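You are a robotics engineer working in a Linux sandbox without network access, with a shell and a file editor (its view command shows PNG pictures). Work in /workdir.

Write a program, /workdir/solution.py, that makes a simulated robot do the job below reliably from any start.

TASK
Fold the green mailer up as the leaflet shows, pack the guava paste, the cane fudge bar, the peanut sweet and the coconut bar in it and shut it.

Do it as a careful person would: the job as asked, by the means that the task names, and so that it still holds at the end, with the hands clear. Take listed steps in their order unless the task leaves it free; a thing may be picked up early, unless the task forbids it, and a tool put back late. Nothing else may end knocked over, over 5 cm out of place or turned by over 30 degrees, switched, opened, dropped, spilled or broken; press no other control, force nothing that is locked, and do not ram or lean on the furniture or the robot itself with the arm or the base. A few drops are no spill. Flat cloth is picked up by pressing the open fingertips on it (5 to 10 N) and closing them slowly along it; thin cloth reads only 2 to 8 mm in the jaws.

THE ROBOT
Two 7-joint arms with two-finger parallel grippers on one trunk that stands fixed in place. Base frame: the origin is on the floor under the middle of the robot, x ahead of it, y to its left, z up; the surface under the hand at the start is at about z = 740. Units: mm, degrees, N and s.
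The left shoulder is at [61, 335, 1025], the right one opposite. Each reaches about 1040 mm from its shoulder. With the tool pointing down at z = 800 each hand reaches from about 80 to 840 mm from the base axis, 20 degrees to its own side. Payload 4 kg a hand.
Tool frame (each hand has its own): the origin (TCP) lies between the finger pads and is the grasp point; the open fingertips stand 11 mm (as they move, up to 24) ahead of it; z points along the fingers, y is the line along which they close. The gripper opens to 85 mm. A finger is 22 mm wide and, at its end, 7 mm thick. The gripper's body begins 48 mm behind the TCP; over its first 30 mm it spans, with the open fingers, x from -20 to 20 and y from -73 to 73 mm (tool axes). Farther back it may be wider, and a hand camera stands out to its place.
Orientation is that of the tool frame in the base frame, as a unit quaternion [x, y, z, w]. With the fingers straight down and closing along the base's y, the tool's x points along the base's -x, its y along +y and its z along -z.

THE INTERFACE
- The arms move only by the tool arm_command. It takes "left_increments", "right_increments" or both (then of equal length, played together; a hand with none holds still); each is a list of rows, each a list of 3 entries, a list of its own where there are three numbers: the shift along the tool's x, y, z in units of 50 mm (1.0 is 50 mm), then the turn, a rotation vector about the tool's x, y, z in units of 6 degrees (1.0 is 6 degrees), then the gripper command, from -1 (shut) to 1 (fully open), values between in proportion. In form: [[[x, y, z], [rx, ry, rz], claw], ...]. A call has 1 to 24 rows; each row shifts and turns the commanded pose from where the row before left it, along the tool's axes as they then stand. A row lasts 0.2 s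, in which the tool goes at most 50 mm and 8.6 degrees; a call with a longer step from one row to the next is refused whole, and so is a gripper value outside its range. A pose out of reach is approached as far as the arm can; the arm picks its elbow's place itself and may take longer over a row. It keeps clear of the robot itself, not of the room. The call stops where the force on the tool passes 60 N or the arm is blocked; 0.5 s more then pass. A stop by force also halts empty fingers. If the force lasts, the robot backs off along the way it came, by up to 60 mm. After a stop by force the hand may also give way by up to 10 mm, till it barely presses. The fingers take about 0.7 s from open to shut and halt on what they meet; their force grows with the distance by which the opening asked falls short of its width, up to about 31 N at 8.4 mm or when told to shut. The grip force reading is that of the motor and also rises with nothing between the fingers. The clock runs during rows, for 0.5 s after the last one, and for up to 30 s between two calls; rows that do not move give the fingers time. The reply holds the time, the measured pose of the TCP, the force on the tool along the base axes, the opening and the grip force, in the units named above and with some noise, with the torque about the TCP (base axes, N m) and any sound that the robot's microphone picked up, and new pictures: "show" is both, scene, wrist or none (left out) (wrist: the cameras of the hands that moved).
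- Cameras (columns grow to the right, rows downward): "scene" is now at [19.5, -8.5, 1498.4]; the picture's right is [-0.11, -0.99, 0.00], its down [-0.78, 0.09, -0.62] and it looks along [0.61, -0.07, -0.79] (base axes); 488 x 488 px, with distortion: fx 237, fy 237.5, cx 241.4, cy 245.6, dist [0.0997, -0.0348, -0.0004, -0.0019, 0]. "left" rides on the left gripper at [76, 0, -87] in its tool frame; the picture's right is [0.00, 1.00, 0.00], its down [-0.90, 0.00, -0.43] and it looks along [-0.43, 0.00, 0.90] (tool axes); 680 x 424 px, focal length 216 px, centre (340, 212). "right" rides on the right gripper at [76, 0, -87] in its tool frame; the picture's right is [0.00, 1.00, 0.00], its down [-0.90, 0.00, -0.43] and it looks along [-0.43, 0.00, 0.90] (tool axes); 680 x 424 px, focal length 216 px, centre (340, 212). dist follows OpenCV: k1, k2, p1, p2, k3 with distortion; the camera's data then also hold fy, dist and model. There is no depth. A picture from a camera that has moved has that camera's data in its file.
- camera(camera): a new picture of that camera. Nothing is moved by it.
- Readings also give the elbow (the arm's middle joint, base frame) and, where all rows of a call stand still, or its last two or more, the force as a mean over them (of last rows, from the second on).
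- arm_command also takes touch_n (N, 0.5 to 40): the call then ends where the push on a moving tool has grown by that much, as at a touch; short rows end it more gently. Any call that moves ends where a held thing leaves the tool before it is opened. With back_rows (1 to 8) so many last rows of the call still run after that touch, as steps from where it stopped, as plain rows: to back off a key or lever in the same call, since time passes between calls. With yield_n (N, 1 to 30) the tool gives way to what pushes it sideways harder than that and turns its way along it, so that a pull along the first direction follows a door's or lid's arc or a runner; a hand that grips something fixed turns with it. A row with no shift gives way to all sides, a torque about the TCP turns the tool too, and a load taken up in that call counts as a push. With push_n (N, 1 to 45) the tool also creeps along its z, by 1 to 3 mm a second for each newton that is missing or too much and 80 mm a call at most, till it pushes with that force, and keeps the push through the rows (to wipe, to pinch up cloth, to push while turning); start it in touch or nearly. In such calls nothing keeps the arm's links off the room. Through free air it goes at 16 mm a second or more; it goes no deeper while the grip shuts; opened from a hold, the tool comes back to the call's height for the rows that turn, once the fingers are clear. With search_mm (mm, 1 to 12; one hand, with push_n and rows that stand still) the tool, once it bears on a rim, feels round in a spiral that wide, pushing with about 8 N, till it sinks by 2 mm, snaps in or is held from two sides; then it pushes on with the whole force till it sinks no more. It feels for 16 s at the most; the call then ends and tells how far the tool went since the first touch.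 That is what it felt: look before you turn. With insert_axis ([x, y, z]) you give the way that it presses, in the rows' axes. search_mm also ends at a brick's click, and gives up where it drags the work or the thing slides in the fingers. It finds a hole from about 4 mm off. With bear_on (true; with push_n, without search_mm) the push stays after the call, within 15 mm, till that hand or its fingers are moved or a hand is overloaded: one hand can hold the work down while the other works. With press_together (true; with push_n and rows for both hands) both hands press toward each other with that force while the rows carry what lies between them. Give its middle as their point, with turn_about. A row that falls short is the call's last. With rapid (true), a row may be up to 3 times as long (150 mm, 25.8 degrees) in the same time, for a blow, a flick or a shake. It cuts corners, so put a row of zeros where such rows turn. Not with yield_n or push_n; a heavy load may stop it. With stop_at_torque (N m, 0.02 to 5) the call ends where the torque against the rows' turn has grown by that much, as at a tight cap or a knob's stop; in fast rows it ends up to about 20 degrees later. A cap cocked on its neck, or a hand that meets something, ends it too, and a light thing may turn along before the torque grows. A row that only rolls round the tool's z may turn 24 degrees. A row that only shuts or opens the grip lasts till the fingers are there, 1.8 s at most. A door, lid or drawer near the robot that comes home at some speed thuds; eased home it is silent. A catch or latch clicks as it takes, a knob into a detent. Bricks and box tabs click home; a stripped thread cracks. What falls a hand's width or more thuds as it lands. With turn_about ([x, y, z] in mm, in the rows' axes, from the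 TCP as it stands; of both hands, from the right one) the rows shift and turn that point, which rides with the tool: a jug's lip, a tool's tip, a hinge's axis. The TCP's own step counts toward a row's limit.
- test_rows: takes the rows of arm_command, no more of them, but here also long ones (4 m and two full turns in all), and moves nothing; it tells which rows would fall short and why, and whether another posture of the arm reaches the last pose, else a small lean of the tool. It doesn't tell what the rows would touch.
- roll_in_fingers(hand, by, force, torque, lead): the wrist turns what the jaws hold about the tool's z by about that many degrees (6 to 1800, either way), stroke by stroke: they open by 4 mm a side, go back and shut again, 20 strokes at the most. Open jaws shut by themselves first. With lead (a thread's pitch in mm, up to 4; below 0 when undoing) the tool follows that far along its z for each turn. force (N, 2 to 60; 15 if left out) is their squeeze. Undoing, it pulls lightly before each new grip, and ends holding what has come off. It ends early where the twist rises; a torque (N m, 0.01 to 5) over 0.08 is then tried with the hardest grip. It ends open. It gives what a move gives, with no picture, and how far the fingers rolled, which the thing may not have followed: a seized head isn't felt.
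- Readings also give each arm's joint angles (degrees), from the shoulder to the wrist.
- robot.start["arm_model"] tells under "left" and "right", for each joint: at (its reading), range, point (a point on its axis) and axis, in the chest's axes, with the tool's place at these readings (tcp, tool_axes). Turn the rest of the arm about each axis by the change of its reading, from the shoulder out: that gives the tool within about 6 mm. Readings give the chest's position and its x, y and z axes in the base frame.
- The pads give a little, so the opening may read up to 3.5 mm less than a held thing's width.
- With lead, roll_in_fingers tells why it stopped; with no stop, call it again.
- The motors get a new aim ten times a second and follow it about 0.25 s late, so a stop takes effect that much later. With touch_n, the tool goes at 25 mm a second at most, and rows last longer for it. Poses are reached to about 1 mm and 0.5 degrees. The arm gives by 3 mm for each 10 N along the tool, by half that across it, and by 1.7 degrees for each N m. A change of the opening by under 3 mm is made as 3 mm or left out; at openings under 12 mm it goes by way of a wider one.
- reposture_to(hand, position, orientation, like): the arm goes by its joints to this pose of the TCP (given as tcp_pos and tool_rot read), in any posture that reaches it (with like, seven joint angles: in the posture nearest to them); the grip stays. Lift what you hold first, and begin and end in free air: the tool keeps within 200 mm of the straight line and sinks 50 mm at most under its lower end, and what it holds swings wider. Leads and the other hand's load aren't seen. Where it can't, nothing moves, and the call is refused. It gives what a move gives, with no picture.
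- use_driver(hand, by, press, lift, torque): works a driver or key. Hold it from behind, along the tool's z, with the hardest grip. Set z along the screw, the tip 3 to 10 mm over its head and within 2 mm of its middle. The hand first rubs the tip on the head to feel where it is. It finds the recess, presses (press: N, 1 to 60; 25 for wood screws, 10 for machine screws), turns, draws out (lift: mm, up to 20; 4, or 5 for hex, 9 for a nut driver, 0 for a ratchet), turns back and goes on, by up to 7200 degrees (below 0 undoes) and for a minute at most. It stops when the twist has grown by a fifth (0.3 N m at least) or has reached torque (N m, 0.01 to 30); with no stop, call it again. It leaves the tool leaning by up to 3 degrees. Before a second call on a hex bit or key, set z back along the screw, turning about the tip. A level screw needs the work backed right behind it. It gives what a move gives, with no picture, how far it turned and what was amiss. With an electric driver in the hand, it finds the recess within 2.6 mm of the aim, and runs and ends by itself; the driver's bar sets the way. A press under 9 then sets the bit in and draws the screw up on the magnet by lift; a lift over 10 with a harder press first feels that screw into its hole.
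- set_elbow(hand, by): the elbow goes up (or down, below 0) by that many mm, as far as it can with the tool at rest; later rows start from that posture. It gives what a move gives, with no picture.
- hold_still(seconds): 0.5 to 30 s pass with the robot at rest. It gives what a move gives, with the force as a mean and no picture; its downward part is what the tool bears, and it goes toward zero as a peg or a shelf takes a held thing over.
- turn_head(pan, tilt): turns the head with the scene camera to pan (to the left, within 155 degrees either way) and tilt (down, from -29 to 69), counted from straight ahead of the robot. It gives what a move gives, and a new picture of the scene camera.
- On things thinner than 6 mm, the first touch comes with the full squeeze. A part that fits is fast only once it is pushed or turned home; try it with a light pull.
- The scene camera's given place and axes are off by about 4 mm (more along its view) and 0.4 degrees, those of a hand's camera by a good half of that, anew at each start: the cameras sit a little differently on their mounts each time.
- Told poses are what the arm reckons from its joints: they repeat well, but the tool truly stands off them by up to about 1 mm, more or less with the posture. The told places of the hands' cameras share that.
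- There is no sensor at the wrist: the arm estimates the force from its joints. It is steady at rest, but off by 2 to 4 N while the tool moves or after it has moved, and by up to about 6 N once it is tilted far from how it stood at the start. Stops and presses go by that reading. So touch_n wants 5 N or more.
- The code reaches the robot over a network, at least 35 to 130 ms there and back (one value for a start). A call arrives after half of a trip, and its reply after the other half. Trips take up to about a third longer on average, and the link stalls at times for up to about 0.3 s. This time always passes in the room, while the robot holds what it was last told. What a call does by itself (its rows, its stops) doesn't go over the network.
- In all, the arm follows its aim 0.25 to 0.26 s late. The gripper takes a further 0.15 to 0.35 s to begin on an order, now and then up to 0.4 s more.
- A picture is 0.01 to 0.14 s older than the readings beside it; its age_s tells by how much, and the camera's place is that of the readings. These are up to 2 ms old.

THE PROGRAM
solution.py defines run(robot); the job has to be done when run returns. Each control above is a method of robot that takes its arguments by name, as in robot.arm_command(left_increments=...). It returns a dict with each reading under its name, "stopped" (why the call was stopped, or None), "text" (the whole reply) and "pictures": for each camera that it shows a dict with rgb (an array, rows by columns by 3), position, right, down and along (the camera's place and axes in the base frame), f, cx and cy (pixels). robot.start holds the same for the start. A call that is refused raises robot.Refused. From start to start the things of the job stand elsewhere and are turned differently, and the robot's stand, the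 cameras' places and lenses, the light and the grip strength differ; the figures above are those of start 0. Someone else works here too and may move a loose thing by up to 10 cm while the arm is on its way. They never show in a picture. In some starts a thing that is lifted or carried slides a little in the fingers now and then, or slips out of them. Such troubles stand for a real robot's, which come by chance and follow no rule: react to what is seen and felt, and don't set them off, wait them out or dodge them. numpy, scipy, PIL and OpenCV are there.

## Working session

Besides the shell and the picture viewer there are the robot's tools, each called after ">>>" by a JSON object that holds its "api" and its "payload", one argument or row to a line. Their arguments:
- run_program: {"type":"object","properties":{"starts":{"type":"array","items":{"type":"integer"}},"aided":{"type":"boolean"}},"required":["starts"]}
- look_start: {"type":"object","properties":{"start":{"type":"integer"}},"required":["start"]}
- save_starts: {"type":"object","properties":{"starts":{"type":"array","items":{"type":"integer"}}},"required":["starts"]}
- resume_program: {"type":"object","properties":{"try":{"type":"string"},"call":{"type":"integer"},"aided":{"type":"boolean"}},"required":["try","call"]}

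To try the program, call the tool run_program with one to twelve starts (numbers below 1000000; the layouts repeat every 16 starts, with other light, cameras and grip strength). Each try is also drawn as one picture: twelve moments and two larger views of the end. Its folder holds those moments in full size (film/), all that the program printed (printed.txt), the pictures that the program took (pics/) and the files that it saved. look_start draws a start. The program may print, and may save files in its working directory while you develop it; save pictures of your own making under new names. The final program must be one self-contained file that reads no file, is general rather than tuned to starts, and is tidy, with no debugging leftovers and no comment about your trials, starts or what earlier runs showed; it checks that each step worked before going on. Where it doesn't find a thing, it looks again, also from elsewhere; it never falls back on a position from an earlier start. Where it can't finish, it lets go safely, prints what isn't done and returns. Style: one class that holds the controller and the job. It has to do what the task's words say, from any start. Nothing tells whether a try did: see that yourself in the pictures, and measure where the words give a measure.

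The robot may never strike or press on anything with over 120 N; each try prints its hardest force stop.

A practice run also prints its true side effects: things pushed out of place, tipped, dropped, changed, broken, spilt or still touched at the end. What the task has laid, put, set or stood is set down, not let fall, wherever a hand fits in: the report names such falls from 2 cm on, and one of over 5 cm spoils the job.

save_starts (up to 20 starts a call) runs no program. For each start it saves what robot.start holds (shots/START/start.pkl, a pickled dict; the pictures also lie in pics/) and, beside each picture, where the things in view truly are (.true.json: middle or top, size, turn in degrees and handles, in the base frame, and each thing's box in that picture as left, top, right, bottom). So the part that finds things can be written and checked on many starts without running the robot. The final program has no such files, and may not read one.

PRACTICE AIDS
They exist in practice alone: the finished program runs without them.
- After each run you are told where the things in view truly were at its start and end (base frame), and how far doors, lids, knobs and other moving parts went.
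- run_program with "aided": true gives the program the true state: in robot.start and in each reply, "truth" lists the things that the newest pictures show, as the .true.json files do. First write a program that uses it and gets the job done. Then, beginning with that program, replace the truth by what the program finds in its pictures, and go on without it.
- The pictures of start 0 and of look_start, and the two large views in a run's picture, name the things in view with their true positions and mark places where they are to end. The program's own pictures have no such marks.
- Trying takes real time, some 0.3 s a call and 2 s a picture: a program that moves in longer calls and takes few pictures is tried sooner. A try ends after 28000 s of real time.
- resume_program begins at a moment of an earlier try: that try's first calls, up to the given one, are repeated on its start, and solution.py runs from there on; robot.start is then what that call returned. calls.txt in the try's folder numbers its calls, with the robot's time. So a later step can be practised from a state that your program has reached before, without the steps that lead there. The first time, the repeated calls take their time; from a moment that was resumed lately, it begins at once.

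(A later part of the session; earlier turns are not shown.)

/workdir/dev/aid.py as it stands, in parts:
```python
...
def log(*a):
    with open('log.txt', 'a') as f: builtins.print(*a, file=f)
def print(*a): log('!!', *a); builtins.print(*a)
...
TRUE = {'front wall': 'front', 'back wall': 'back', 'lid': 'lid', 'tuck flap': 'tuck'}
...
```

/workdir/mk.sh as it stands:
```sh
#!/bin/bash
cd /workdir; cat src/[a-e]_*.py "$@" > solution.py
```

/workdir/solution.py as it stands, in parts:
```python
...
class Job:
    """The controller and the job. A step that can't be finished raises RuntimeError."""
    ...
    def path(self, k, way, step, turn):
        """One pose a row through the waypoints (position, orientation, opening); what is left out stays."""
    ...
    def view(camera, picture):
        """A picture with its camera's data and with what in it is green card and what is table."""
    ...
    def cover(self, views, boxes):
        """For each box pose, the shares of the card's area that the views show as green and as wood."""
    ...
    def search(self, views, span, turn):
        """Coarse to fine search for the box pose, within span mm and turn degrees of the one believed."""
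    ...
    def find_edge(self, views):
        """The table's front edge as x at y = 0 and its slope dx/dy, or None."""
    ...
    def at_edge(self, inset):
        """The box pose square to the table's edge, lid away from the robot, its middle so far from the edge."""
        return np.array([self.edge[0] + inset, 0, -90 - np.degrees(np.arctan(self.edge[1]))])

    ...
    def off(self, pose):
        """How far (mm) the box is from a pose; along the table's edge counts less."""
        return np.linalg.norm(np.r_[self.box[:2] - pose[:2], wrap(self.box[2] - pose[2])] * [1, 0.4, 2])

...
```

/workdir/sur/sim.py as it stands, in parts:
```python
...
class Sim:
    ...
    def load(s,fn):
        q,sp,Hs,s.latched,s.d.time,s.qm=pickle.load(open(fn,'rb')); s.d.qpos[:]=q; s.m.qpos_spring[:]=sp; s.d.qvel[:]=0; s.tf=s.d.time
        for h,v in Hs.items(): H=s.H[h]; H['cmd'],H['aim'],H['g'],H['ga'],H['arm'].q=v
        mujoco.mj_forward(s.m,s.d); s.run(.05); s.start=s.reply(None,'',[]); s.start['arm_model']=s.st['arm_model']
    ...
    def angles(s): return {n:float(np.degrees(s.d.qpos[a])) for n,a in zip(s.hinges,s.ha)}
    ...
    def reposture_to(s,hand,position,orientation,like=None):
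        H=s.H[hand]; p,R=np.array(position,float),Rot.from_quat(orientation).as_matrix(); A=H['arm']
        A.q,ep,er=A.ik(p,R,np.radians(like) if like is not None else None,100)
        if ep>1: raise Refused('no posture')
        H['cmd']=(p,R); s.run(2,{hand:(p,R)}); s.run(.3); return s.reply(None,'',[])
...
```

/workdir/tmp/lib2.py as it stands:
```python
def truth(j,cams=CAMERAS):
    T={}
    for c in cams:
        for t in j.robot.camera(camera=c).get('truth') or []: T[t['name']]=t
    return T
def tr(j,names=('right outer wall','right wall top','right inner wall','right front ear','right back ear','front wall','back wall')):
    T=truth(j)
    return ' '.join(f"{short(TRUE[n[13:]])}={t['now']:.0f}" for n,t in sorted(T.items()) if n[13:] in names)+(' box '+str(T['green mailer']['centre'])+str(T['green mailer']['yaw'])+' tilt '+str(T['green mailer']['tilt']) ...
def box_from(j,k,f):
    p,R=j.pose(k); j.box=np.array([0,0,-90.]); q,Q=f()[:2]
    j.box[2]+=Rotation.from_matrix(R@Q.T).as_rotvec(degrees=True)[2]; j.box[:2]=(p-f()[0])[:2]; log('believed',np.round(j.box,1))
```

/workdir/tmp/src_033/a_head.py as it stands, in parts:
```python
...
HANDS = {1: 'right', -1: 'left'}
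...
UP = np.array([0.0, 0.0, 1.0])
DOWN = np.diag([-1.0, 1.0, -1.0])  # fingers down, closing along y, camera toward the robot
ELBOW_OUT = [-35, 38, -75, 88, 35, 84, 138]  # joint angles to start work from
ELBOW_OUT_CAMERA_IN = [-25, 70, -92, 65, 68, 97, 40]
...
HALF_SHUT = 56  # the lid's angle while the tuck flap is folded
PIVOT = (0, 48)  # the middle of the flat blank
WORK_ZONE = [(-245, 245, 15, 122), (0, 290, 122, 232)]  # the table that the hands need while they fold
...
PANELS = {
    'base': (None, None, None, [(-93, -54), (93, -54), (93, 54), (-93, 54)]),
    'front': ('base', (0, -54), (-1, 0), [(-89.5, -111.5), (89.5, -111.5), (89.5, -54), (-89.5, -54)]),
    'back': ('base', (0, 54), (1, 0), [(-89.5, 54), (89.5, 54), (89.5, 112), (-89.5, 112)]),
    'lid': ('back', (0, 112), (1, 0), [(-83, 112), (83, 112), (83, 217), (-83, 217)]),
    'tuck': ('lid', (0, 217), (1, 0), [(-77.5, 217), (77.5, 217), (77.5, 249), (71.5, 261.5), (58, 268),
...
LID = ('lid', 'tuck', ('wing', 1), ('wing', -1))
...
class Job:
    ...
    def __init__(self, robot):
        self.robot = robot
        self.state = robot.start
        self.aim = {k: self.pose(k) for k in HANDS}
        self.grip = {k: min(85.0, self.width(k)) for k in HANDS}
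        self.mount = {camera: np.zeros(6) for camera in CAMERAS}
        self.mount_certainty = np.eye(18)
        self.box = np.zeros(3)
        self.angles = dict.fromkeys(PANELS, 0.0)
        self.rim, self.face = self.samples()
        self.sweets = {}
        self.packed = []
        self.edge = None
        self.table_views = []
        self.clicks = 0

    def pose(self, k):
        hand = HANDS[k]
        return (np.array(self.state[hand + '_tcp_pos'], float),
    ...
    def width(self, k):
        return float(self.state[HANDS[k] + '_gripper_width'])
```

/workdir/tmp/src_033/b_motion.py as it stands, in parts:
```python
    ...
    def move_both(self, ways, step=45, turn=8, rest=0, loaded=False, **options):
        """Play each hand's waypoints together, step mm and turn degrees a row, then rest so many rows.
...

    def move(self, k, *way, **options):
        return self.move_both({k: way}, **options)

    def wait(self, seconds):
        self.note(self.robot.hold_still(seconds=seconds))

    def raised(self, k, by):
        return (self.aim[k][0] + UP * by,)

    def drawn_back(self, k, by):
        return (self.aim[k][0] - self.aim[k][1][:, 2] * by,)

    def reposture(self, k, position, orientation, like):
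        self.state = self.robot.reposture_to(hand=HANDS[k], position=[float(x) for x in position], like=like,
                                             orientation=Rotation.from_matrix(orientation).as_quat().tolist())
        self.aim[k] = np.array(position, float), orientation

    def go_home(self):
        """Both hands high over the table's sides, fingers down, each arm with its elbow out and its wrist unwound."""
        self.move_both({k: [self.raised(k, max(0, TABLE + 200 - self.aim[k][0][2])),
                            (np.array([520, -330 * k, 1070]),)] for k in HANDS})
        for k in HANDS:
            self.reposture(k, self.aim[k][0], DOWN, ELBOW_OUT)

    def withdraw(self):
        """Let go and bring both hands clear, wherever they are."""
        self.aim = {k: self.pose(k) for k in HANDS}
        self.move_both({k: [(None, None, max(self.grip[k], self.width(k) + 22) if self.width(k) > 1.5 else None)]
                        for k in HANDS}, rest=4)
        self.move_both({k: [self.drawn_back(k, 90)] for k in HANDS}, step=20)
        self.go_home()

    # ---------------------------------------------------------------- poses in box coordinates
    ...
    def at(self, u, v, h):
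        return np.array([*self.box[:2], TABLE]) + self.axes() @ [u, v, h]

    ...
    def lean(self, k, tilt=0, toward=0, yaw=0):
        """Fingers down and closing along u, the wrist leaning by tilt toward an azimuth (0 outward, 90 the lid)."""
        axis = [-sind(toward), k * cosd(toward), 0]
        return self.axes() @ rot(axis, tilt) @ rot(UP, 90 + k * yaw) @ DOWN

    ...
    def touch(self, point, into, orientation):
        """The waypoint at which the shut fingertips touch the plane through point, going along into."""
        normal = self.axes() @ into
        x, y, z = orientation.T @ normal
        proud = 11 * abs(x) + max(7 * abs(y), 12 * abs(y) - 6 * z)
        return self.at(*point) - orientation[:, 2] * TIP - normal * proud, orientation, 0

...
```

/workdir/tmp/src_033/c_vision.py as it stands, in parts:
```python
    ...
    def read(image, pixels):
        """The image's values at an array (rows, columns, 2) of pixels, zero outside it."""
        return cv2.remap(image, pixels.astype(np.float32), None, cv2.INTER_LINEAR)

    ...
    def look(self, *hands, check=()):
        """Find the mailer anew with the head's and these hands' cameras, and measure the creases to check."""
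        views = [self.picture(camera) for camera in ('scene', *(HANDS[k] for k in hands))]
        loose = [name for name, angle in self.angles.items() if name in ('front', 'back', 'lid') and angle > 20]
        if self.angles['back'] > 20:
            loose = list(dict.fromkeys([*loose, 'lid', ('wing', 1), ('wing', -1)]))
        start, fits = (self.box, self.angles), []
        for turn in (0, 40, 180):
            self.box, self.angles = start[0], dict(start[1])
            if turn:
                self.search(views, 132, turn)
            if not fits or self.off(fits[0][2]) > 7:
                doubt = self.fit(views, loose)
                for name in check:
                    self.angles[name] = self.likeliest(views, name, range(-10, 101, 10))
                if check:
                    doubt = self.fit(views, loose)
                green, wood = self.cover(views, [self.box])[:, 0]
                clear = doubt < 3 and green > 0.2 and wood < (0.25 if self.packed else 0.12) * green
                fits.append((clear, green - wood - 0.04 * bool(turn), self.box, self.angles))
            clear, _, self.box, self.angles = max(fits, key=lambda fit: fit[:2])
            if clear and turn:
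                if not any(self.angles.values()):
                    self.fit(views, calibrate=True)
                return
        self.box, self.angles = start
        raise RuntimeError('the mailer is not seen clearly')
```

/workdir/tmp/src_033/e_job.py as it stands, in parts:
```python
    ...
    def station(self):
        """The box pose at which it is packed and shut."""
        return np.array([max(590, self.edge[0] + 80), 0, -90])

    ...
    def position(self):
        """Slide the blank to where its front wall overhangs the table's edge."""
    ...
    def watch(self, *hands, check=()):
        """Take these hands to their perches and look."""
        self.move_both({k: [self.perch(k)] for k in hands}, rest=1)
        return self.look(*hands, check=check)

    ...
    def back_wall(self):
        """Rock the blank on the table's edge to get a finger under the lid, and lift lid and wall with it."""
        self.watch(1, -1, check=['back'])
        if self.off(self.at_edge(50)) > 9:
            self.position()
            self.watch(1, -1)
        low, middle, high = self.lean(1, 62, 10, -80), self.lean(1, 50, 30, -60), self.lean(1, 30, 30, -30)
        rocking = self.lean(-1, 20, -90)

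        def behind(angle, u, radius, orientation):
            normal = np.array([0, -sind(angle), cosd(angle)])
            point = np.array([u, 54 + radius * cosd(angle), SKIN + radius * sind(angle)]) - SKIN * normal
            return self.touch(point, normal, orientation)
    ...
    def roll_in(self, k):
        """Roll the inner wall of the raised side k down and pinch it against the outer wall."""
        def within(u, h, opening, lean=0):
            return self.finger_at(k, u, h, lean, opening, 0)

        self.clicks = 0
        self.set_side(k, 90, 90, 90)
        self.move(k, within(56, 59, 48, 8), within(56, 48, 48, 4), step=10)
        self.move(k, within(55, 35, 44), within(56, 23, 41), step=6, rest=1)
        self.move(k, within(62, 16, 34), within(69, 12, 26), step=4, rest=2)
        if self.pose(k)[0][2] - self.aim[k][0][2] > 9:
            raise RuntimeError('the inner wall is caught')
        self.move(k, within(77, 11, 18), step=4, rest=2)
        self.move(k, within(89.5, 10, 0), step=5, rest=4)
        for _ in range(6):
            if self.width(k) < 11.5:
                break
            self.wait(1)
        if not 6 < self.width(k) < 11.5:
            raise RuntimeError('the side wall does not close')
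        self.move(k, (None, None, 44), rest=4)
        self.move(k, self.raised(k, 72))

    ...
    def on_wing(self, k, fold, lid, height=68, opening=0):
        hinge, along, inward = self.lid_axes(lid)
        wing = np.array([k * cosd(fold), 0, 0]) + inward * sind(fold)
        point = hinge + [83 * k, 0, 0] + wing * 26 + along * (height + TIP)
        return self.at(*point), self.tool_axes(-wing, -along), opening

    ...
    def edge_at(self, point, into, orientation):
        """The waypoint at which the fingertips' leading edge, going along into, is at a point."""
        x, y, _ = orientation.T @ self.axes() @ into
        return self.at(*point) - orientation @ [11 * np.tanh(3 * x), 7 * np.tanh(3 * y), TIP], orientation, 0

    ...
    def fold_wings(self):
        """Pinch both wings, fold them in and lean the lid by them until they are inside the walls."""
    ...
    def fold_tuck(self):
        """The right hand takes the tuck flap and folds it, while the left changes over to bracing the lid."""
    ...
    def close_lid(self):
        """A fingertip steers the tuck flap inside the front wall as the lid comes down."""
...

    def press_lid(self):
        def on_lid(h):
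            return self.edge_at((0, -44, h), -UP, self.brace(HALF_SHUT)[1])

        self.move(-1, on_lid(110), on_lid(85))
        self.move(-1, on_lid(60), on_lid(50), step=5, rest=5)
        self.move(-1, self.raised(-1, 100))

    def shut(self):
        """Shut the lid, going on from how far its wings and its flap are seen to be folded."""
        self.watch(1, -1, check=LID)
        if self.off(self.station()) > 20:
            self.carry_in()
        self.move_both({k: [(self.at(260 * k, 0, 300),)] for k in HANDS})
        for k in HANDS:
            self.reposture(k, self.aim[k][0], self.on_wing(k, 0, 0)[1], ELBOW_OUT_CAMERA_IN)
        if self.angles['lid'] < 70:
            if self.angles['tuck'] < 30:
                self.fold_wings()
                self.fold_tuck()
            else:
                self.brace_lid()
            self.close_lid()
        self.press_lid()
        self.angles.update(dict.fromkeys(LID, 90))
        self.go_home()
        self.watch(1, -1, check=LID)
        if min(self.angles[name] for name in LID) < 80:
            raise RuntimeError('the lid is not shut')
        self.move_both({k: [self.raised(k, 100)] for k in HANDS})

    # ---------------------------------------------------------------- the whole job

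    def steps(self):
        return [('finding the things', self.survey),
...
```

```bash
cd /workdir; python3 - <<'E'
import json,glob
for d in sorted(glob.glob('runs/030_*')):
    L=[json.loads(l) for l in open(d+'/joints.txt')]
    idx=[i for i,l in enumerate(L) if l[0].startswith('go_home') and L[i-1][0].startswith('carry_in')]
    for i in idx[:1]:
        print(d[-7:], 'L',[round(x) for x in L[i][1][2]],'->',[round(x) for x in L[i+2][1][2]],' R',[round(x) for x in L[i][2][2]])
L=[json.loads(l) for l in open('runs/030_start38/joints.txt')]
last=None
for l in L:
    w=l[0].split(':')[0]
    if w!=last and w not in('take','release','retire','pack_sweet','shift_sweet','slide','drag','position','press','hold'): print(w,'L',[round(x) for x in l[1][2]],'R',[round(x) for x in l[2][2]])
    last=w
    if w=='pack': break
import pickle
s=pickle.load(open('shots/0/start.pkl','rb'))
print([j['range'] for j in s['arm_model']['left']['joints']] if 'joints' in s['arm_model']['left'] else s['arm_model']['left'].keys())
E
for d in runs/03[34]_*; do echo -n "${d: -4}: "; awk '/reposture/{printf "%.0f ", $2-t} {t=$2}' $d/calls.txt; echo; done
```

```text
start32 L [28, 24, 46, 78, 163, -85, 16] -> [-38, 38, -76, 75, 37, 93, 149]  R [11, 24, 33, 77, 154, -89, 24]
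start33 L [29, 24, 46, 78, 163, -85, 16] -> [-38, 37, -74, 75, 36, 92, 150]  R [11, 23, 32, 78, 154, -88, 22]
start34 L [23, 22, 36, 78, 167, -84, 12] -> [-38, 38, -76, 75, 37, 93, 149]  R [11, 23, 33, 78, 154, -88, 23]
start35 L [29, 24, 46, 78, 163, -85, 16] -> [-38, 37, -74, 75, 36, 92, 150]  R [10, 23, 32, 78, 154, -88, 23]
start36 L [30, 24, 47, 78, 163, -85, 16] -> [-38, 38, -74, 75, 36, 93, 149]  R [11, 23, 32, 78, 154, -88, 23]
start37 L [29, 24, 46, 78, 163, -85, 16] -> [-38, 38, -75, 75, 36, 93, 149]  R [11, 24, 33, 77, 153, -89, 24]
start38 L [29, 24, 45, 78, 163, -85, 16] -> [-38, 38, -75, 75, 37, 93, 149]  R [18, 25, 44, 78, 149, -90, 27]
start39 L [25, 23, 39, 78, 166, -84, 13] -> [-38, 38, -74, 75, 36, 92, 149]  R [11, 23, 32, 78, 154, -88, 23]
start40 L [29, 24, 46, 78, 163, -85, 16] -> [-38, 38, -75, 75, 36, 92, 149]  R [11, 23, 33, 78, 153, -88, 22]
start41 L [31, 25, 49, 78, 161, -85, 17] -> [-38, 37, -74, 75, 36, 92, 149]  R [11, 23, 33, 78, 154, -88, 23]
start43 L [25, 23, 38, 78, 166, -84, 13] -> [-38, 38, -75, 75, 37, 93, 149]  R [-48, 43, -81, 75, 29, 89, 156]
start90 L [29, 24, 46, 78, 163, -85, 16] -> [-38, 38, -75, 75, 37, 93, 149]  R [11, 23, 33, 78, 154, -88, 23]
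survey L [-8, 28, -34, 88, 16, 69, 150] R [-36, 36, -78, 87, 36, 86, 136]
go_home L [-22, 24, -35, 76, 14, 84, 168] R [-39, 39, -77, 75, 38, 94, 148]
scan L [-19, 44, -67, 70, 39, 90, 139] R [-19, 44, -70, 70, 41, 91, 138]
go_home L [-48, 40, -77, 75, 26, 87, 157] R [-49, 45, -85, 75, 32, 90, 152]
back_wall L [-35, 50, -70, 98, 38, 59, 136] R [-36, 54, -74, 96, 42, 63, 136]
back_wall L [54, 66, -13, 140, 135, 85, -10] R [-30, 83, -66, 65, 6, 64, 99]
front_wall L [-19, 54, -43, 114, 152, -11, 19] R [48, 42, -38, 133, 92, 58, 20]
front_wall L [-20, 60, -43, 114, 152, -8, 23] R [48, 57, -31, 131, 109, 60, 8]
front_wall L [26, 42, -5, 112, 148, -14, -1] R [-49, 49, -85, 122, 52, 47, 119]
ear L [26, 42, -5, 112, 148, -14, -1] R [-35, 92, -80, 80, 42, 59, 154]
ears L [26, 42, -5, 112, 148, -14, 0] R [20, 31, 25, 98, 147, -58, 22]
let_go L [11, 23, 6, 111, 156, -47, 10] R [20, 31, 25, 98, 147, -58, 22]
ears L [7, 29, 5, 100, 158, -53, 10] R [34, 41, 8, 112, 126, -20, 23]
ear L [-10, 62, -11, 85, 134, -59, 36] R [34, 41, 8, 112, 126, -20, 23]
ears L [20, 30, 25, 101, 146, -56, 21] R [34, 41, 7, 112, 126, -20, 23]
square L [30, 32, 6, 126, 119, -24, 31] R [52, 44, 24, 106, 137, -28, 3]
overhang L [13, 35, 13, 113, 129, -44, 38] R [52, 44, 24, 106, 137, -29, 3]
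overhang L [11, 33, 11, 118, 128, -41, 42] R [54, 42, 23, 111, 134, -25, 4]
overhang L [12, 32, 11, 119, 127, -40, 40] R [54, 42, 23, 110, 136, -25, 3]
overhang L [10, 33, 11, 118, 129, -41, 42] R [54, 42, 22, 112, 135, -24, 4]
lift_side L [-16, 46, 7, 126, 116, -48, 82] R [33, 39, 3, 118, 121, -14, 26]
roll_in L [54, 37, 32, 110, 144, -41, 0] R [33, 39, 2, 118, 120, -14, 26]
seat L [49, 32, 31, 112, 141, -43, 7] R [33, 39, 2, 118, 120, -14, 26]
pinch_wall L [60, 35, 38, 106, 152, -49, -7] R [33, 39, 2, 118, 120, -14, 26]
let_go L [56, 40, 34, 108, 147, -42, -3] R [27, 21, 27, 117, 146, -49, 22]
right_side L [56, 40, 34, 108, 147, -42, -3] R [23, 27, 27, 106, 146, -55, 23]
lift_side L [56, 40, 34, 108, 147, -42, -3] R [-12, 46, 13, 125, 116, -52, 83]
roll_in L [56, 40, 34, 108, 147, -42, -3] R [56, 38, 35, 110, 142, -42, 3]
seat L [56, 40, 34, 108, 147, -42, -3] R [51, 32, 35, 112, 139, -44, 10]
carry_in L [56, 40, 34, 108, 146, -42, -3] R [27, 22, 39, 116, 145, -55, 34]
move_box L [57, 40, 35, 108, 147, -42, -4] R [27, 22, 39, 116, 145, -55, 34]
carry_in L [42, 54, 35, 77, 147, -59, -2] R [27, 22, 39, 116, 145, -55, 34]
go_home L [29, 24, 45, 78, 163, -85, 16] R [18, 25, 44, 78, 149, -90, 27]
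carry_in L [-24, 61, -67, 68, 42, 74, 147] R [-24, 61, -67, 68, 42, 74, 147]
pack L [-24, 61, -67, 68, 42, 74, 147] R [-24, 61, -67, 68, 42, 74, 147]
dict_keys(['at', 'range', 'point', 'axis', 'slides', 'tcp', 'tool_axes'])
t108: 2 2 1 1 11 11 6 6 14 5 
t109: 2 2 1 1 10 1 6 7 14 5 
t110: 1 18 1 1 10 11 7 6 14 5 
t111: 3 1 1 1 11 15 7 6 14 5 
t112: 1 3 1 1 12 13 6 6 13 5 
t113: 1 3 1 1 12 22 7 7 13 5 
t114: 2 2 1 1 11 11 1 2 6 7 13 5 
t115: 1 4 1 1 11 1 14 1 1 6 6 14 5 
t116: 2 3 1 1 15 12 7 7 13 5 
t117: 2 2 1 2 10 17 6 7 14 5 
t118: 1 3 1 1 10 13 6 6 14 6 
t119: 1 4 1 1 10 14 7 7 14 5 
1001: 1 1 1 1 12 1 6 7 13 5 
1002: 2 3 1 1 17 12 7 6 14 5 
1003: 16 4 1 1 1 2 2 1 
1004: 1 1 1 1 14 1 1 11 7 6 14 5 
1005: 2 1 1 1 12 1 6 6 14 5 
1006: 1 2 1 1 11 12 7 6 13 5 
1007: 2 3 1 1 11 10 1 1 1 1 
1008: 16 4 1 1 12 11 6 7 14 5 
t120: 1 4 1 1 13 1 1 1 6 7 14 5 
t121: 1 3 1 1 10 11 6 6 14 5 
t122: 1 1 1 1 10 15 7 7 14 5 
t123: 1 3 1 1 12 1 2 12 6 7 13 5 
```

```bash
cd /workdir; ./mk.sh; cat > tmp/off.py <<'E'
import sys,json,glob,os
sys.path.insert(0,'/workdir')
import numpy as np, importlib
from PIL import Image
import solution as S
from solution import *
def pic(d,f):
    p=json.load(open(f'runs/{d}/pics/{f}.json')); p['rgb']=np.array(Image.open(f'runs/{d}/pics/{f}.png').convert('RGB')); return p
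def names(d): return sorted((os.path.basename(f)[:-4] for f in glob.glob(f'runs/{d}/pics/*.png')),key=lambda n:int(n.split('_')[0]))
class R: start=dict(left_tcp_pos=[0,0,0],right_tcp_pos=[0,0,0],left_tool_rot=[0,1,0,0],right_tool_rot=[0,1,0,0],left_gripper_width=0,right_gripper_width=0)
def views(j,d,fs): return [j.view(f.split('_')[1],pic(d,f)) for f in fs]
def job(d):
    j=Job(R); N=[n for n in names(d) if int(n.split('_')[0])>1]; v=views(j,d,N[:6])
    j.box=np.array([610.,0,0]); j.search(v,220,180); j.fit(v); j.fit(v,calibrate=True); j.edge=j.find_edge(v[1:3]); return j
def look(j,d,fs,check=()):
    it=iter(views(j,d,fs)); j.picture=lambda c: next(it)
    j.look(*[1 if 'right' in f else -1 for f in fs[1:]],check=check)
E
cat > tmp/t30.py <<'E'
from off import *
d='034_start1003'; j=job(d); print(j.box,j.edge)
j.box=j.at_edge(50); look(j,d,['161_scene','162_right','163_left'],['back']); print(j.box,j.at_edge(50))
j.angles['back']=85
fit=j.fit
def f(v,loose=(),calibrate=False):
    r=fit(v,loose,calibrate); print('  fit',round(r,2),np.round(j.box,1),{k:round(a) for k,a in j.angles.items() if a},np.round(j.cover(v,[j.box])[:,0],3)); return r
j.fit=f
try: look(j,d,['178_scene','179_right'],['back'])
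except RuntimeError as e: print(e)
try: look(j,d,['183_scene','184_right','185_left'],['back']); print(j.off(j.at_edge(50)))
except RuntimeError as e: print(e)
E
PYTHONPATH=tmp python3 tmp/t30.py
```

```text
Traceback (most recent call last):
  File "/workdir/tmp/t30.py", line 1, in <module>
    from off import *
  File "/workdir/tmp/off.py", line 5, in <module>
    import solution as S
  File "/workdir/solution.py", line 6, in <module>
    import cv2
ModuleNotFoundError: No module named 'cv2'
```

```bash
cd /workdir; python3 tmp/t30.py; python3 -c "
import pickle
s=pickle.load(open('shots/0/start.pkl','rb')); print(s['arm_model']['left']['range'])"
```

```text
[ 570.0396487  -105.00776762 -111.32406673] [4.60328569e+02 4.71685935e-03]
[ 5.12551960e+02  3.38632066e-01 -9.07241148e+01] [510.32856907   0.         -90.27025413]
  fit 0.34 [513.2   0.8 -90.7] {'back': 87, 'lid': 1, ('wing', 1): 9, ('wing', -1): 1} [0.788 0.119]
  fit 0.34 [513.2   0.8 -90.7] {'back': 86, 'lid': 2, ('wing', 1): 9, ('wing', -1): 1} [0.788 0.118]
the mailer is not seen clearly
  fit 0.25 [496.9   5.  -89.9] {'back': 85, 'lid': 1, ('wing', 1): 9, ('wing', -1): 1} [0.949 0.011]
  fit 0.25 [496.9   5.  -89.8] {'back': 84, 'lid': 2, ('wing', 1): 9, ('wing', -1): 1} [0.949 0.01 ]
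13.635929161917629
[[-175.0, 175.0], [-126.0, 126.0], [-175.0, 175.0], [2.0, 145.0], [-175.0, 175.0], [-117.0, 117.0], [-175.0, 175.0]]
```

```bash
cd /workdir; cat > tmp/t31.py <<'E'
from off import *
from multiprocessing import Pool
def one(d):
    j=job(d); N=names(d); o=d[-4:]
    # look after the back wall: first scene+right pair without a left
    for i in range(len(N)-2):
        if 'scene' in N[i] and 'right' in N[i+1] and 'left' not in N[i+2] and int(N[i].split('_')[0])>20: break
    j.box=j.at_edge(52); j.angles['back']=85
    v=views(j,d,N[i:i+2]); j.fit(v,['back','lid']); 
    o+=' back %.0f'%j.angles['back']+''.join(' %.2f/%.3f'%tuple(j.cover([x],[j.box])[:,0]) for x in v)
    if d[-4:] in('1003','1007'): return o
    j.angles=dict.fromkeys(PANELS,90.); j.box=j.station(); j.packed=[1]
    look(j,d,N[-3:],LID)
    return o+' | '+' '.join(f"{k}={j.angles[k]:.1f}" for k in ('front','back','lid','tuck'))+' sum %.1f'%(j.angles['back']+j.angles['lid'])
if __name__=='__main__':
    cv2.setNumThreads(1)
    with Pool(4) as p:
        for o in p.imap(one,[os.path.basename(d) for d in sorted(glob.glob('runs/03[34]_*'))]): print(o)
E
nproc; OMP_NUM_THREADS=1 python3 tmp/t31.py
```

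```text
2
t108 back 87 0.45/0.015 0.90/0.028 | front=91.4 back=91.7 lid=91.3 tuck=90.0 sum 183.0
t109 back 87 0.50/0.003 0.90/0.019 | front=91.8 back=91.2 lid=89.8 tuck=90.0 sum 181.0
t110 back 87 0.68/0.000 0.88/0.019 | front=91.4 back=91.3 lid=88.5 tuck=90.0 sum 179.8
t111 back 87 0.51/0.000 0.90/0.012 | front=91.5 back=90.9 lid=88.1 tuck=90.0 sum 179.0
t112 back 87 0.50/0.000 0.91/0.027 | front=87.3 back=91.3 lid=83.5 tuck=90.0 sum 174.9
t113 back 87 0.52/0.000 0.91/0.025 | front=91.8 back=90.8 lid=88.9 tuck=90.0 sum 179.8
t114 back 87 0.57/0.061 0.91/0.023 | front=91.8 back=90.8 lid=89.3 tuck=90.0 sum 180.1
t115 back 87 0.46/0.005 0.92/0.020 | front=91.3 back=91.4 lid=88.5 tuck=90.0 sum 179.9
t116 back 86 0.51/0.000 0.90/0.016 | front=91.5 back=91.0 lid=88.9 tuck=90.0 sum 179.9
t117 back 88 0.54/0.035 0.90/0.023 | front=91.8 back=91.1 lid=89.8 tuck=90.0 sum 180.9
t118 back 87 0.50/0.000 0.92/0.016 | front=91.8 back=91.2 lid=90.2 tuck=90.0 sum 181.4
t119 back 88 0.46/0.003 0.89/0.022 | front=91.5 back=91.3 lid=89.5 tuck=90.0 sum 180.8
1001 back 87 0.52/0.041 0.89/0.029 | front=91.7 back=91.1 lid=89.8 tuck=90.0 sum 180.9
1002 back 87 0.51/0.022 0.90/0.023 | front=91.9 back=91.1 lid=90.3 tuck=90.0 sum 181.4
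1003 back 87 0.67/0.224 0.89/0.026
1004 back 87 0.46/0.000 0.89/0.022 | front=92.5 back=88.5 lid=86.8 tuck=90.0 sum 175.3
1005 back 86 0.46/0.000 0.90/0.018 | front=91.1 back=89.7 lid=84.9 tuck=90.0 sum 174.7
1006 back 87 0.70/0.002 0.91/0.021 | front=92.0 back=91.0 lid=90.3 tuck=90.0 sum 181.4
1007 back 87 0.48/0.000 0.89/0.026
1008 back 87 0.55/0.003 0.90/0.028 | front=92.0 back=90.9 lid=90.3 tuck=90.0 sum 181.2
t120 back 86 0.43/0.008 0.89/0.028 | front=91.6 back=90.8 lid=85.7 tuck=90.0 sum 176.5
t121 back 86 0.48/0.003 0.90/0.029 | front=91.6 back=91.5 lid=90.8 tuck=90.0 sum 182.4
t122 back 87 0.50/0.000 0.89/0.025 | front=91.9 back=90.6 lid=85.6 tuck=90.0 sum 176.2
t123 back 87 0.74/0.001 0.91/0.023 | front=91.9 back=91.3 lid=90.5 tuck=90.0 sum 181.7
```

```bash
cd /workdir; cat runs/0[23]*/log.txt | grep '>>' | sed 's/[0-9.]\+/N/g' | cut -c1-150 | sort | uniq -c | sort -rn | head -12; cat > tmp/p.py <<'E'
LN=('lid','back wall','tuck flap','front wall')
def trl(j):
    T=truth(j)
    return ' '.join(f"{n[13:]}={t['now']:.1f}" for n,t in sorted(T.items()) if n[13:] in LN)+(' box '+str(T['green mailer']['centre'])+str(T['green mailer']['yaw']) if 'green mailer' in T else '')
def plan(j):
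    T=truth(j); b=T['green mailer']; j.box=np.array([*b['centre'][:2],b['yaw']],float)
    for n,key in TRUE.items():
        if 'green mailer '+n in T: j.angles[key]=T['green mailer '+n]['now']
    j.fold_wings(); j.fold_tuck()
    brace=j.brace
    j.brace=lambda lid,back=1,up=0: brace(lid,back+(8 if lid>70 else 0),up+(4 if lid>70 else 0))
    j.close_lid(); log(trl(j))
    def on_lid(h): return j.edge_at((0, -44, h), -UP, brace(HALF_SHUT)[1])
    j.move(-1,on_lid(110),on_lid(85))
    j.move(-1,on_lid(60),on_lid(50),step=5,rest=5); log(trl(j))
    j.move(-1,j.raised(-1,100)); log(trl(j))
E
./mk.sh dev/aid.py tmp/lib2.py tmp/p.py
```

```text
     57     >> heard: click, click
     16     >> stops so far: N, the hardest at N N
      9     >> stopped in row N (right hand): the held thing left the tool; the commanded pose is now the measured one
      6     >> stopped in row N (left hand): the held thing left the tool; the commanded pose is now the measured one
      2     >> stopped in row N (left hand): the force on the tool passed its limit at N N (the readings are from after the stop); the commanded pose is now t
      1     >> left hand out of reach, approached as far as the arm can: row N (row N: joint N at its end (N is at the shoulder); short by N mm and N degrees)
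```

>>> {"api": "resume_program", "payload": {
  "try": "034_start1004",
  "call": 482,
  "aided": true
}}

```text
start 1004: the program ran to its end; ended at 738 s after 39 calls; force stops 0; side effects: none; picture: runs/041_start1004/film.png
truly, at the start (base frame, mm): green mailer middle [676.0, -17.0, 741.0], turned 64.0 degrees; guava paste middle [493.0, 349.0, 750.0], turned -164.0 degrees; green mailer inside top [672.0, -15.0, 743.0], turned 64.0 degrees; cane fudge bar middle [612.0, 362.0, 750.0], turned -180.0 degrees; peanut sweet middle [726.0, -359.0, 749.0], turned -144.0 degrees; coconut bar middle [580.0, -304.0, 749.0], turned 105.0 degrees; green mailer right lid wing middle [572.0, 148.0, 741.0], turned to 0.0 degrees (shut 90.0, open 0.0); green mailer tuck flap middle [458.0, 88.0, 741.0], turned to -0.0 degrees (shut 90.0, open 0.0); green mailer lid middle [528.0, 54.0, 741.0], turned to -0.0 degrees (shut 90.0, open 0.0); green mailer right back ear middle [652.0, 121.0, 741.0], turned to 0.0 degrees (shut 90.0, open 0.0); green mailer left inner wall middle [594.0, -185.0, 741.0], turned to 0.0 degrees (shut 90.0, open 0.0); green mailer left wall top middle [608.0, -157.0, 741.0], turned to 0.0 degrees (shut 90.0, open 0.0); green mailer left back ear middle [553.0, -84.0, 741.0], turned to 0.0 degrees (shut 90.0, open 0.0); green mailer back wall middle [601.0, 19.0, 741.0], turned to -0.0 degrees (shut 90.0, open 0.0); green mailer left outer wall middle [622.0, -127.0, 741.0], turned to -0.0 degrees (shut 90.0, open 0.0); green mailer left lid wing middle [482.0, -38.0, 741.0], turned to 0.0 degrees (shut 90.0, open 0.0)
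truly, at the end (base frame, mm): green mailer right wall top middle [596.0, -90.0, 800.0], turned to 89.7 degrees (shut 90.0, open 0.0); green mailer lid middle [594.0, 0.0, 797.0], turned to 91.5 degrees (shut 90.0, open 0.0); green mailer right outer wall middle [596.0, -94.0, 771.0], turned to 89.5 degrees (shut 90.0, open 0.0); green mailer right lid wing middle [596.0, -83.0, 776.0], turned to 88.9 degrees (shut 90.0, open 0.0); green mailer right inner wall middle [596.0, -87.0, 771.0], turned to 89.6 degrees (shut 90.0, open 0.0); green mailer front wall middle [539.0, -2.0, 770.0], turned to 89.3 degrees (shut 90.0, open 0.0); green mailer tuck flap middle [542.0, -2.0, 769.0], turned to 88.0 degrees (shut 90.0, open 0.0); green mailer left wall top middle [591.0, 90.0, 800.0], turned to 84.9 degrees (shut 90.0, open 0.0); green mailer left inner wall middle [591.0, 86.0, 772.0], turned to 94.4 degrees (shut 90.0, open 0.0); green mailer back wall middle [647.0, 1.0, 771.0], turned to 91.1 degrees (shut 90.0, open 0.0); green mailer left outer wall middle [591.0, 93.0, 771.0], turned to 89.5 degrees (shut 90.0, open 0.0); leaflet middle [959.0, 84.0, 873.0], turned -91.0 degrees
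truly, parts that move: green mailer right lid wing turns from 90 (shut) to 0 (open) degrees: 0 at the start, 0 to 92.7 on the way, 88.9 at the end; green mailer tuck flap turns from 90 (shut) to 0 (open) degrees: -0 at the start, -0 to 111.5 on the way, 88 at the end; green mailer lid turns from 90 (shut) to 0 (open) degrees: -0 at the start, -0.1 to 91.5 on the way, 91.5 at the end; green mailer right back ear turns from 90 (shut) to 0 (open) degrees: 0 at the start, 0 to 0 on the way, 0 at the end; green mailer left inner wall turns from 90 (shut) to 0 (open) degrees: 0 at the start, 0 to 94.4 on the way, 94.4 at the end; green mailer left wall top turns from 90 (shut) to 0 (open) degrees: 0 at the start, 0 to 84.9 on the way, 84.9 at the end; green mailer left back ear turns from 90 (shut) to 0 (open) degrees: 0 at the start, 0 to 0 on the way, 0 at the end; green mailer back wall turns from 90 (shut) to 0 (open) degrees: -0 at the start, -0 to 91.3 on the way, 91.1 at the end
```

```bash
cd /workdir; tail -n 13 runs/041_start1004/log.txt
```

```text
[fold_tuck:1284] 716.1
[close_lid:1296] 719.7
[close_lid:1297] 723.0 R e=-1,-3,0 F=-0,-5,1
[close_lid:1298] 724.5 L e=-2,3,2 F=0,4,3
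[close_lid:1300] 725.8
[close_lid:1301] 728.0
[close_lid:1302] 730.1
back wall=91.3 front wall=89.4 lid=83.8 tuck flap=95.3 box [593.0, 0.0, 741.0]-88.0
[plan:1495] 732.4
[plan:1496] 735.3 L e=-2,3,5 F=-3,-2,12
back wall=91.1 front wall=89.3 lid=91.5 tuck flap=88.0
[plan:1497] 737.4
back wall=91.1 front wall=89.3 lid=91.5 tuck flap=88.0
```

```bash
cd /workdir; cp -r src tmp/src_034; python3 - <<'E'
import re,glob
def sub(old,new):
    hit=[f for f in glob.glob('src/*.py') if old in open(f).read()]
    assert len(hit)==1,(old,hit)
    t=open(hit[0]).read(); assert t.count(old)==1,old
    open(hit[0],'w').write(t.replace(old,new))
sub("""        self.clicks = 0

    def pose""","""        self.clicks = 0
        self.working = 1

    def pose""")
sub("""    def move(self, k, *way, **options):
        return self.move_both""","""    def move(self, k, *way, **options):
        self.working = k
        return self.move_both""")
sub('''    def reposture(self, k, position, orientation, like):
        self.state = self.robot.reposture_to(hand=HANDS[k], position=[float(x) for x in position], like=like,
                                             orientation=Rotation.from_matrix(orientation).as_quat().tolist())
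        self.aim[k] = np.array(position, float), orientation
''','''    def reposture(self, k, orientation, like):
        """Turn the hand and bring its arm's joints near to like: where it is or, failing that, a little aside."""
        start = self.aim[k][0]
        for aside in ((0, 0, 0), (60, 0, 0), (0, -60 * k, 40), (-40, -30 * k, 60), (70, -80 * k, 0)):
            if any(aside):
                self.move(k, (start + aside,))
            try:
                self.state = self.robot.reposture_to(hand=HANDS[k], position=(start + aside).tolist(), like=like,
                                                     orientation=Rotation.from_matrix(orientation).as_quat().tolist())
            except self.robot.Refused:
                continue
            self.aim[k] = start + aside, orientation
            return
        raise RuntimeError('the arm finds no way to its working posture')
''')
sub("self.reposture(k, self.aim[k][0], DOWN, ELBOW_OUT)","self.reposture(k, DOWN, ELBOW_OUT)")
sub("self.reposture(k, self.aim[k][0], self.on_wing(k, 0, 0)[1], ELBOW_OUT_CAMERA_IN)","self.reposture(k, self.on_wing(k, 0, 0)[1], ELBOW_OUT_CAMERA_IN)")
sub('''        """Let go and bring both hands clear, wherever they are."""
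        self.aim = {k: self.pose(k) for k in HANDS}
        self.move_both({k: [(None, None, max(self.grip[k], self.width(k) + 22) if self.width(k) > 1.5 else None)]
                        for k in HANDS}, rest=4)
        self.move_both({k: [self.drawn_back(k, 90)] for k in HANDS}, step=20)
        self.go_home()
''','''        """Let go and bring the hands clear: first the working one, while the other still holds the box."""
        for k in (self.working, -self.working):
            opening = min(85, max(self.grip[k], self.width(k) + 22)) if self.width(k) > 1.5 else None
            self.move(k, (*self.pose(k), opening), step=8, rest=4)
            self.move(k, self.raised(k, 3))
            self.move(k, self.drawn_back(k, 90), step=15)
        self.go_home()
''')
sub("""                green, wood = self.cover(views, [self.box])[:, 0]
                clear =""","""                green, wood = self.cover(views[1:], [self.box])[:, 0]  # the arms are in the head camera's way
                clear =""")
sub("""        green, wood = self.cover(views, [self.box])[:, 0]
        if doubt > 3""","""        green, wood = self.cover([view for view in views if view['camera'] != 'scene'], [self.box])[:, 0]
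        if doubt > 3""")
sub("""        if self.off(self.at_edge(50)) > 9:
            self.position()""","""        if self.angles['back'] > 65:
            return
        if self.angles['back'] < 20 and self.off(self.at_edge(50)) > 9:
            self.position()""")
sub("""        self.move(k, within(77, 11, 18), step=4, rest=2)
        self.move(k, within(89.5, 10, 0), step=5, rest=4)
        for _ in range(6):
            if self.width(k) < 11.5:
                break
            self.wait(1)
""","""        self.move(k, within(77, 13, 18), step=4, rest=2)
        for h in (14, 14, 16, 18, 13, 20):  # rising eases the inner wall's tabs along the floor
            self.move(k, within(89.5, h, 0), step=5, rest=4)
            if self.width(k) < 11.5:
                break
""")
sub('''    def press_lid(self):
        def on_lid(h):
            return self.edge_at((0, -44, h), -UP, self.brace(HALF_SHUT)[1])

        self.move(-1, on_lid(110), on_lid(85))
        self.move(-1, on_lid(60), on_lid(50), step=5, rest=5)
        self.move(-1, self.raised(-1, 100))
''','''    def press_lid(self, k, orientation):
        """Press the lid home near its front edge, until the fingertips bear on it at the height of a shut lid."""
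        def on_lid(u, h):
            return self.touch((u, -28, h), -UP, orientation)

        for u in (0, -40, 40, 0):
            self.move(k, on_lid(u, 115), on_lid(u, 85))
            self.move(k, on_lid(u, 48), step=5, rest=5)
            height = 48 + self.pose(k)[0][2] - self.aim[k][0][2]
            self.move(k, on_lid(u, 60), on_lid(u, 115), step=25)
            if abs(height - SHUT_HEIGHT) < 3.5:
                return
        raise RuntimeError('the lid does not go home')
''')
sub("""        self.press_lid()
        self.angles.update(dict.fromkeys(LID, 90))
        self.go_home()
        self.watch(1, -1, check=LID)
        if min(self.angles[name] for name in LID) < 80:
            raise RuntimeError('the lid is not shut')
        self.move_both({k: [self.raised(k, 100)] for k in HANDS})
""","""        self.angles.update(dict.fromkeys(LID, 90))
        self.press_lid(-1, self.brace(HALF_SHUT)[1])
        self.go_home()
        self.watch(1, -1, check=LID)
        if min(self.angles[name] for name in LID) < 80:
            raise RuntimeError('the lid is not shut')
        if self.angles['back'] + self.angles['lid'] < 178.5:
            self.press_lid(1, self.lean(1, 15))
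        self.move_both({k: [(self.at(260 * k, 0, 280),)] for k in HANDS})
""")
sub("PIVOT = (0, 48)","SHUT_HEIGHT = 55.5  # of the shut lid near its front edge\nPIVOT = (0, 48)")
E
./mk.sh; cat > tmp/t32.py <<'E'
from off import *
import pickle
res=[]
for f in sorted(glob.glob('runs/030_*/look*.pkl')):
    L=pickle.load(open(f,'rb'))
    if L['tag']=='sight': continue
    j=Job(R); j.mount=L['mount']; j.box,j.angles=L['after']
    v=[j.view(*x) for x in L['shots'] if x[0]!='scene'][:4]
    g,w=j.cover(v,[j.box])[:,0]
    res.append((g,w/g,f[9:],L['tag'],round(j.angles['back']),round(j.angles['outer',1])))
print(len(res))
for r in sorted(res)[:6]: print('%.2f %.3f'%r[:2],*r[2:])
print()
for r in sorted(res,key=lambda r:-r[1])[:14]: print('%.2f %.3f'%r[:2],*r[2:])
print([r for r in sorted(res,key=lambda r:-r[1]) if r[5]<60][:4]); print([('%.2f %.3f'%r[:2]) for r in res if r[3]=='survey'])
E
python3 tmp/t32.py; grep -n "reposture\|^2[0-9][0-9] .*camera" runs/034_start123/calls.txt | sed -n 5,40p | tr '\n' ';' | cut -c1-900; grep reposture runs/034_start123/calls.txt | tr '\n' ';'
```

```text
396
0.38 0.000 start32/look09.pkl look 0 0
0.40 0.000 start38/look15.pkl look 0 0
0.42 0.000 start38/look11.pkl look 0 0
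0.43 0.000 start32/look08.pkl look 0 0
0.43 0.000 start38/look12.pkl look 0 0
0.44 0.000 start32/look05.pkl look 0 0

0.81 0.164 start32/look49.pkl look 86 90
0.80 0.163 start32/look46.pkl look 87 90
0.82 0.158 start41/look41.pkl look 86 90
0.81 0.157 start43/look46.pkl look 86 90
0.81 0.156 start90/look52.pkl look 86 90
0.81 0.156 start43/look47.pkl look 86 90
0.82 0.156 start41/look42.pkl look 86 90
0.81 0.154 start90/look51.pkl look 86 90
0.80 0.151 start32/look52.pkl look 86 90
0.80 0.149 start32/look51.pkl look 86 90
0.82 0.148 start34/look46.pkl look 86 90
0.82 0.148 start38/look56.pkl look 86 90
0.83 0.147 start36/look40.pkl look 86 90
0.83 0.147 start36/look39.pkl look 86 90
[(np.float64(0.8792763352394104), np.float64(0.04152637313837239), 'start32/look24.pkl', 'look', 76, 0), (np.float64(0.8882606625556946), np.float64(0.03629209525409123), 'start37/look16.pkl', 'look', 80, 0), (np.float64(0.8893092274665833), np.float64(0.03623196589467399), 'start36/look11.pkl', 'look', 81, 0), (np.float64(0.8732113242149353), np.float64(0.03568737881871433), 'start39/look15.pkl', 'look', 81, 0)]
['0.97 0.007', '0.92 0.001', '0.93 0.025', '0.93 0.002', '0.92 0.008', '0.94 0.001', '0.92 0.014', '0.94 0.000', '0.94 0.023', '0.94 0.019', '0.98 0.000', '0.93 0.005']
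206:206 329.4 s camera;207:207 329.5 s camera;217:217 346.8 s camera;218:218 346.9 s camera;230:230 358.6 s camera;231:231 358.7 s camera;245:245 372.8 s camera;246:246 372.9 s camera;270:270 413.4 s camera;271:271 413.4 s camera;293:293 462.7 s reposture_to;297:297 468.4 s reposture_to;299:299 471.3 s camera;311:311 490.0 s reposture_to;312:312 501.6 s reposture_to;422:422 647.8 s reposture_to;423:423 654.5 s reposture_to;452:452 747.0 s reposture_to;453:453 752.1 s reposture_to;
3 4.5 s reposture_to;4 7.8 s reposture_to;144 183.5 s reposture_to;145 184.9 s reposture_to;293 462.7 s reposture_to;297 468.4 s reposture_to;311 490.0 s reposture_to;312 501.6 s reposture_to;422 647.8 s reposture_to;423 654.5 s reposture_to;452 747.0 s reposture_to;453 752.1 s reposture_to;
```

```bash
cd /workdir && ls && wc -l src/*.py solution.py && cat mk.sh
```

```text
__pycache__
dev
f2.sh
flt.sh
jt.py
lg.sh
mk.sh
mont.py
pics
rl.sh
runs
sa.sh
sg.sh
shots
solution.py
src
start0
sur
tmp
   121 src/a_head.py
   129 src/b_motion.py
   227 src/c_vision.py
   102 src/d_vision2.py
   820 src/e_job.py
  1399 solution.py
  2798 total
#!/bin/bash
cd /workdir; cat src/[a-e]_*.py "$@" > solution.py
```

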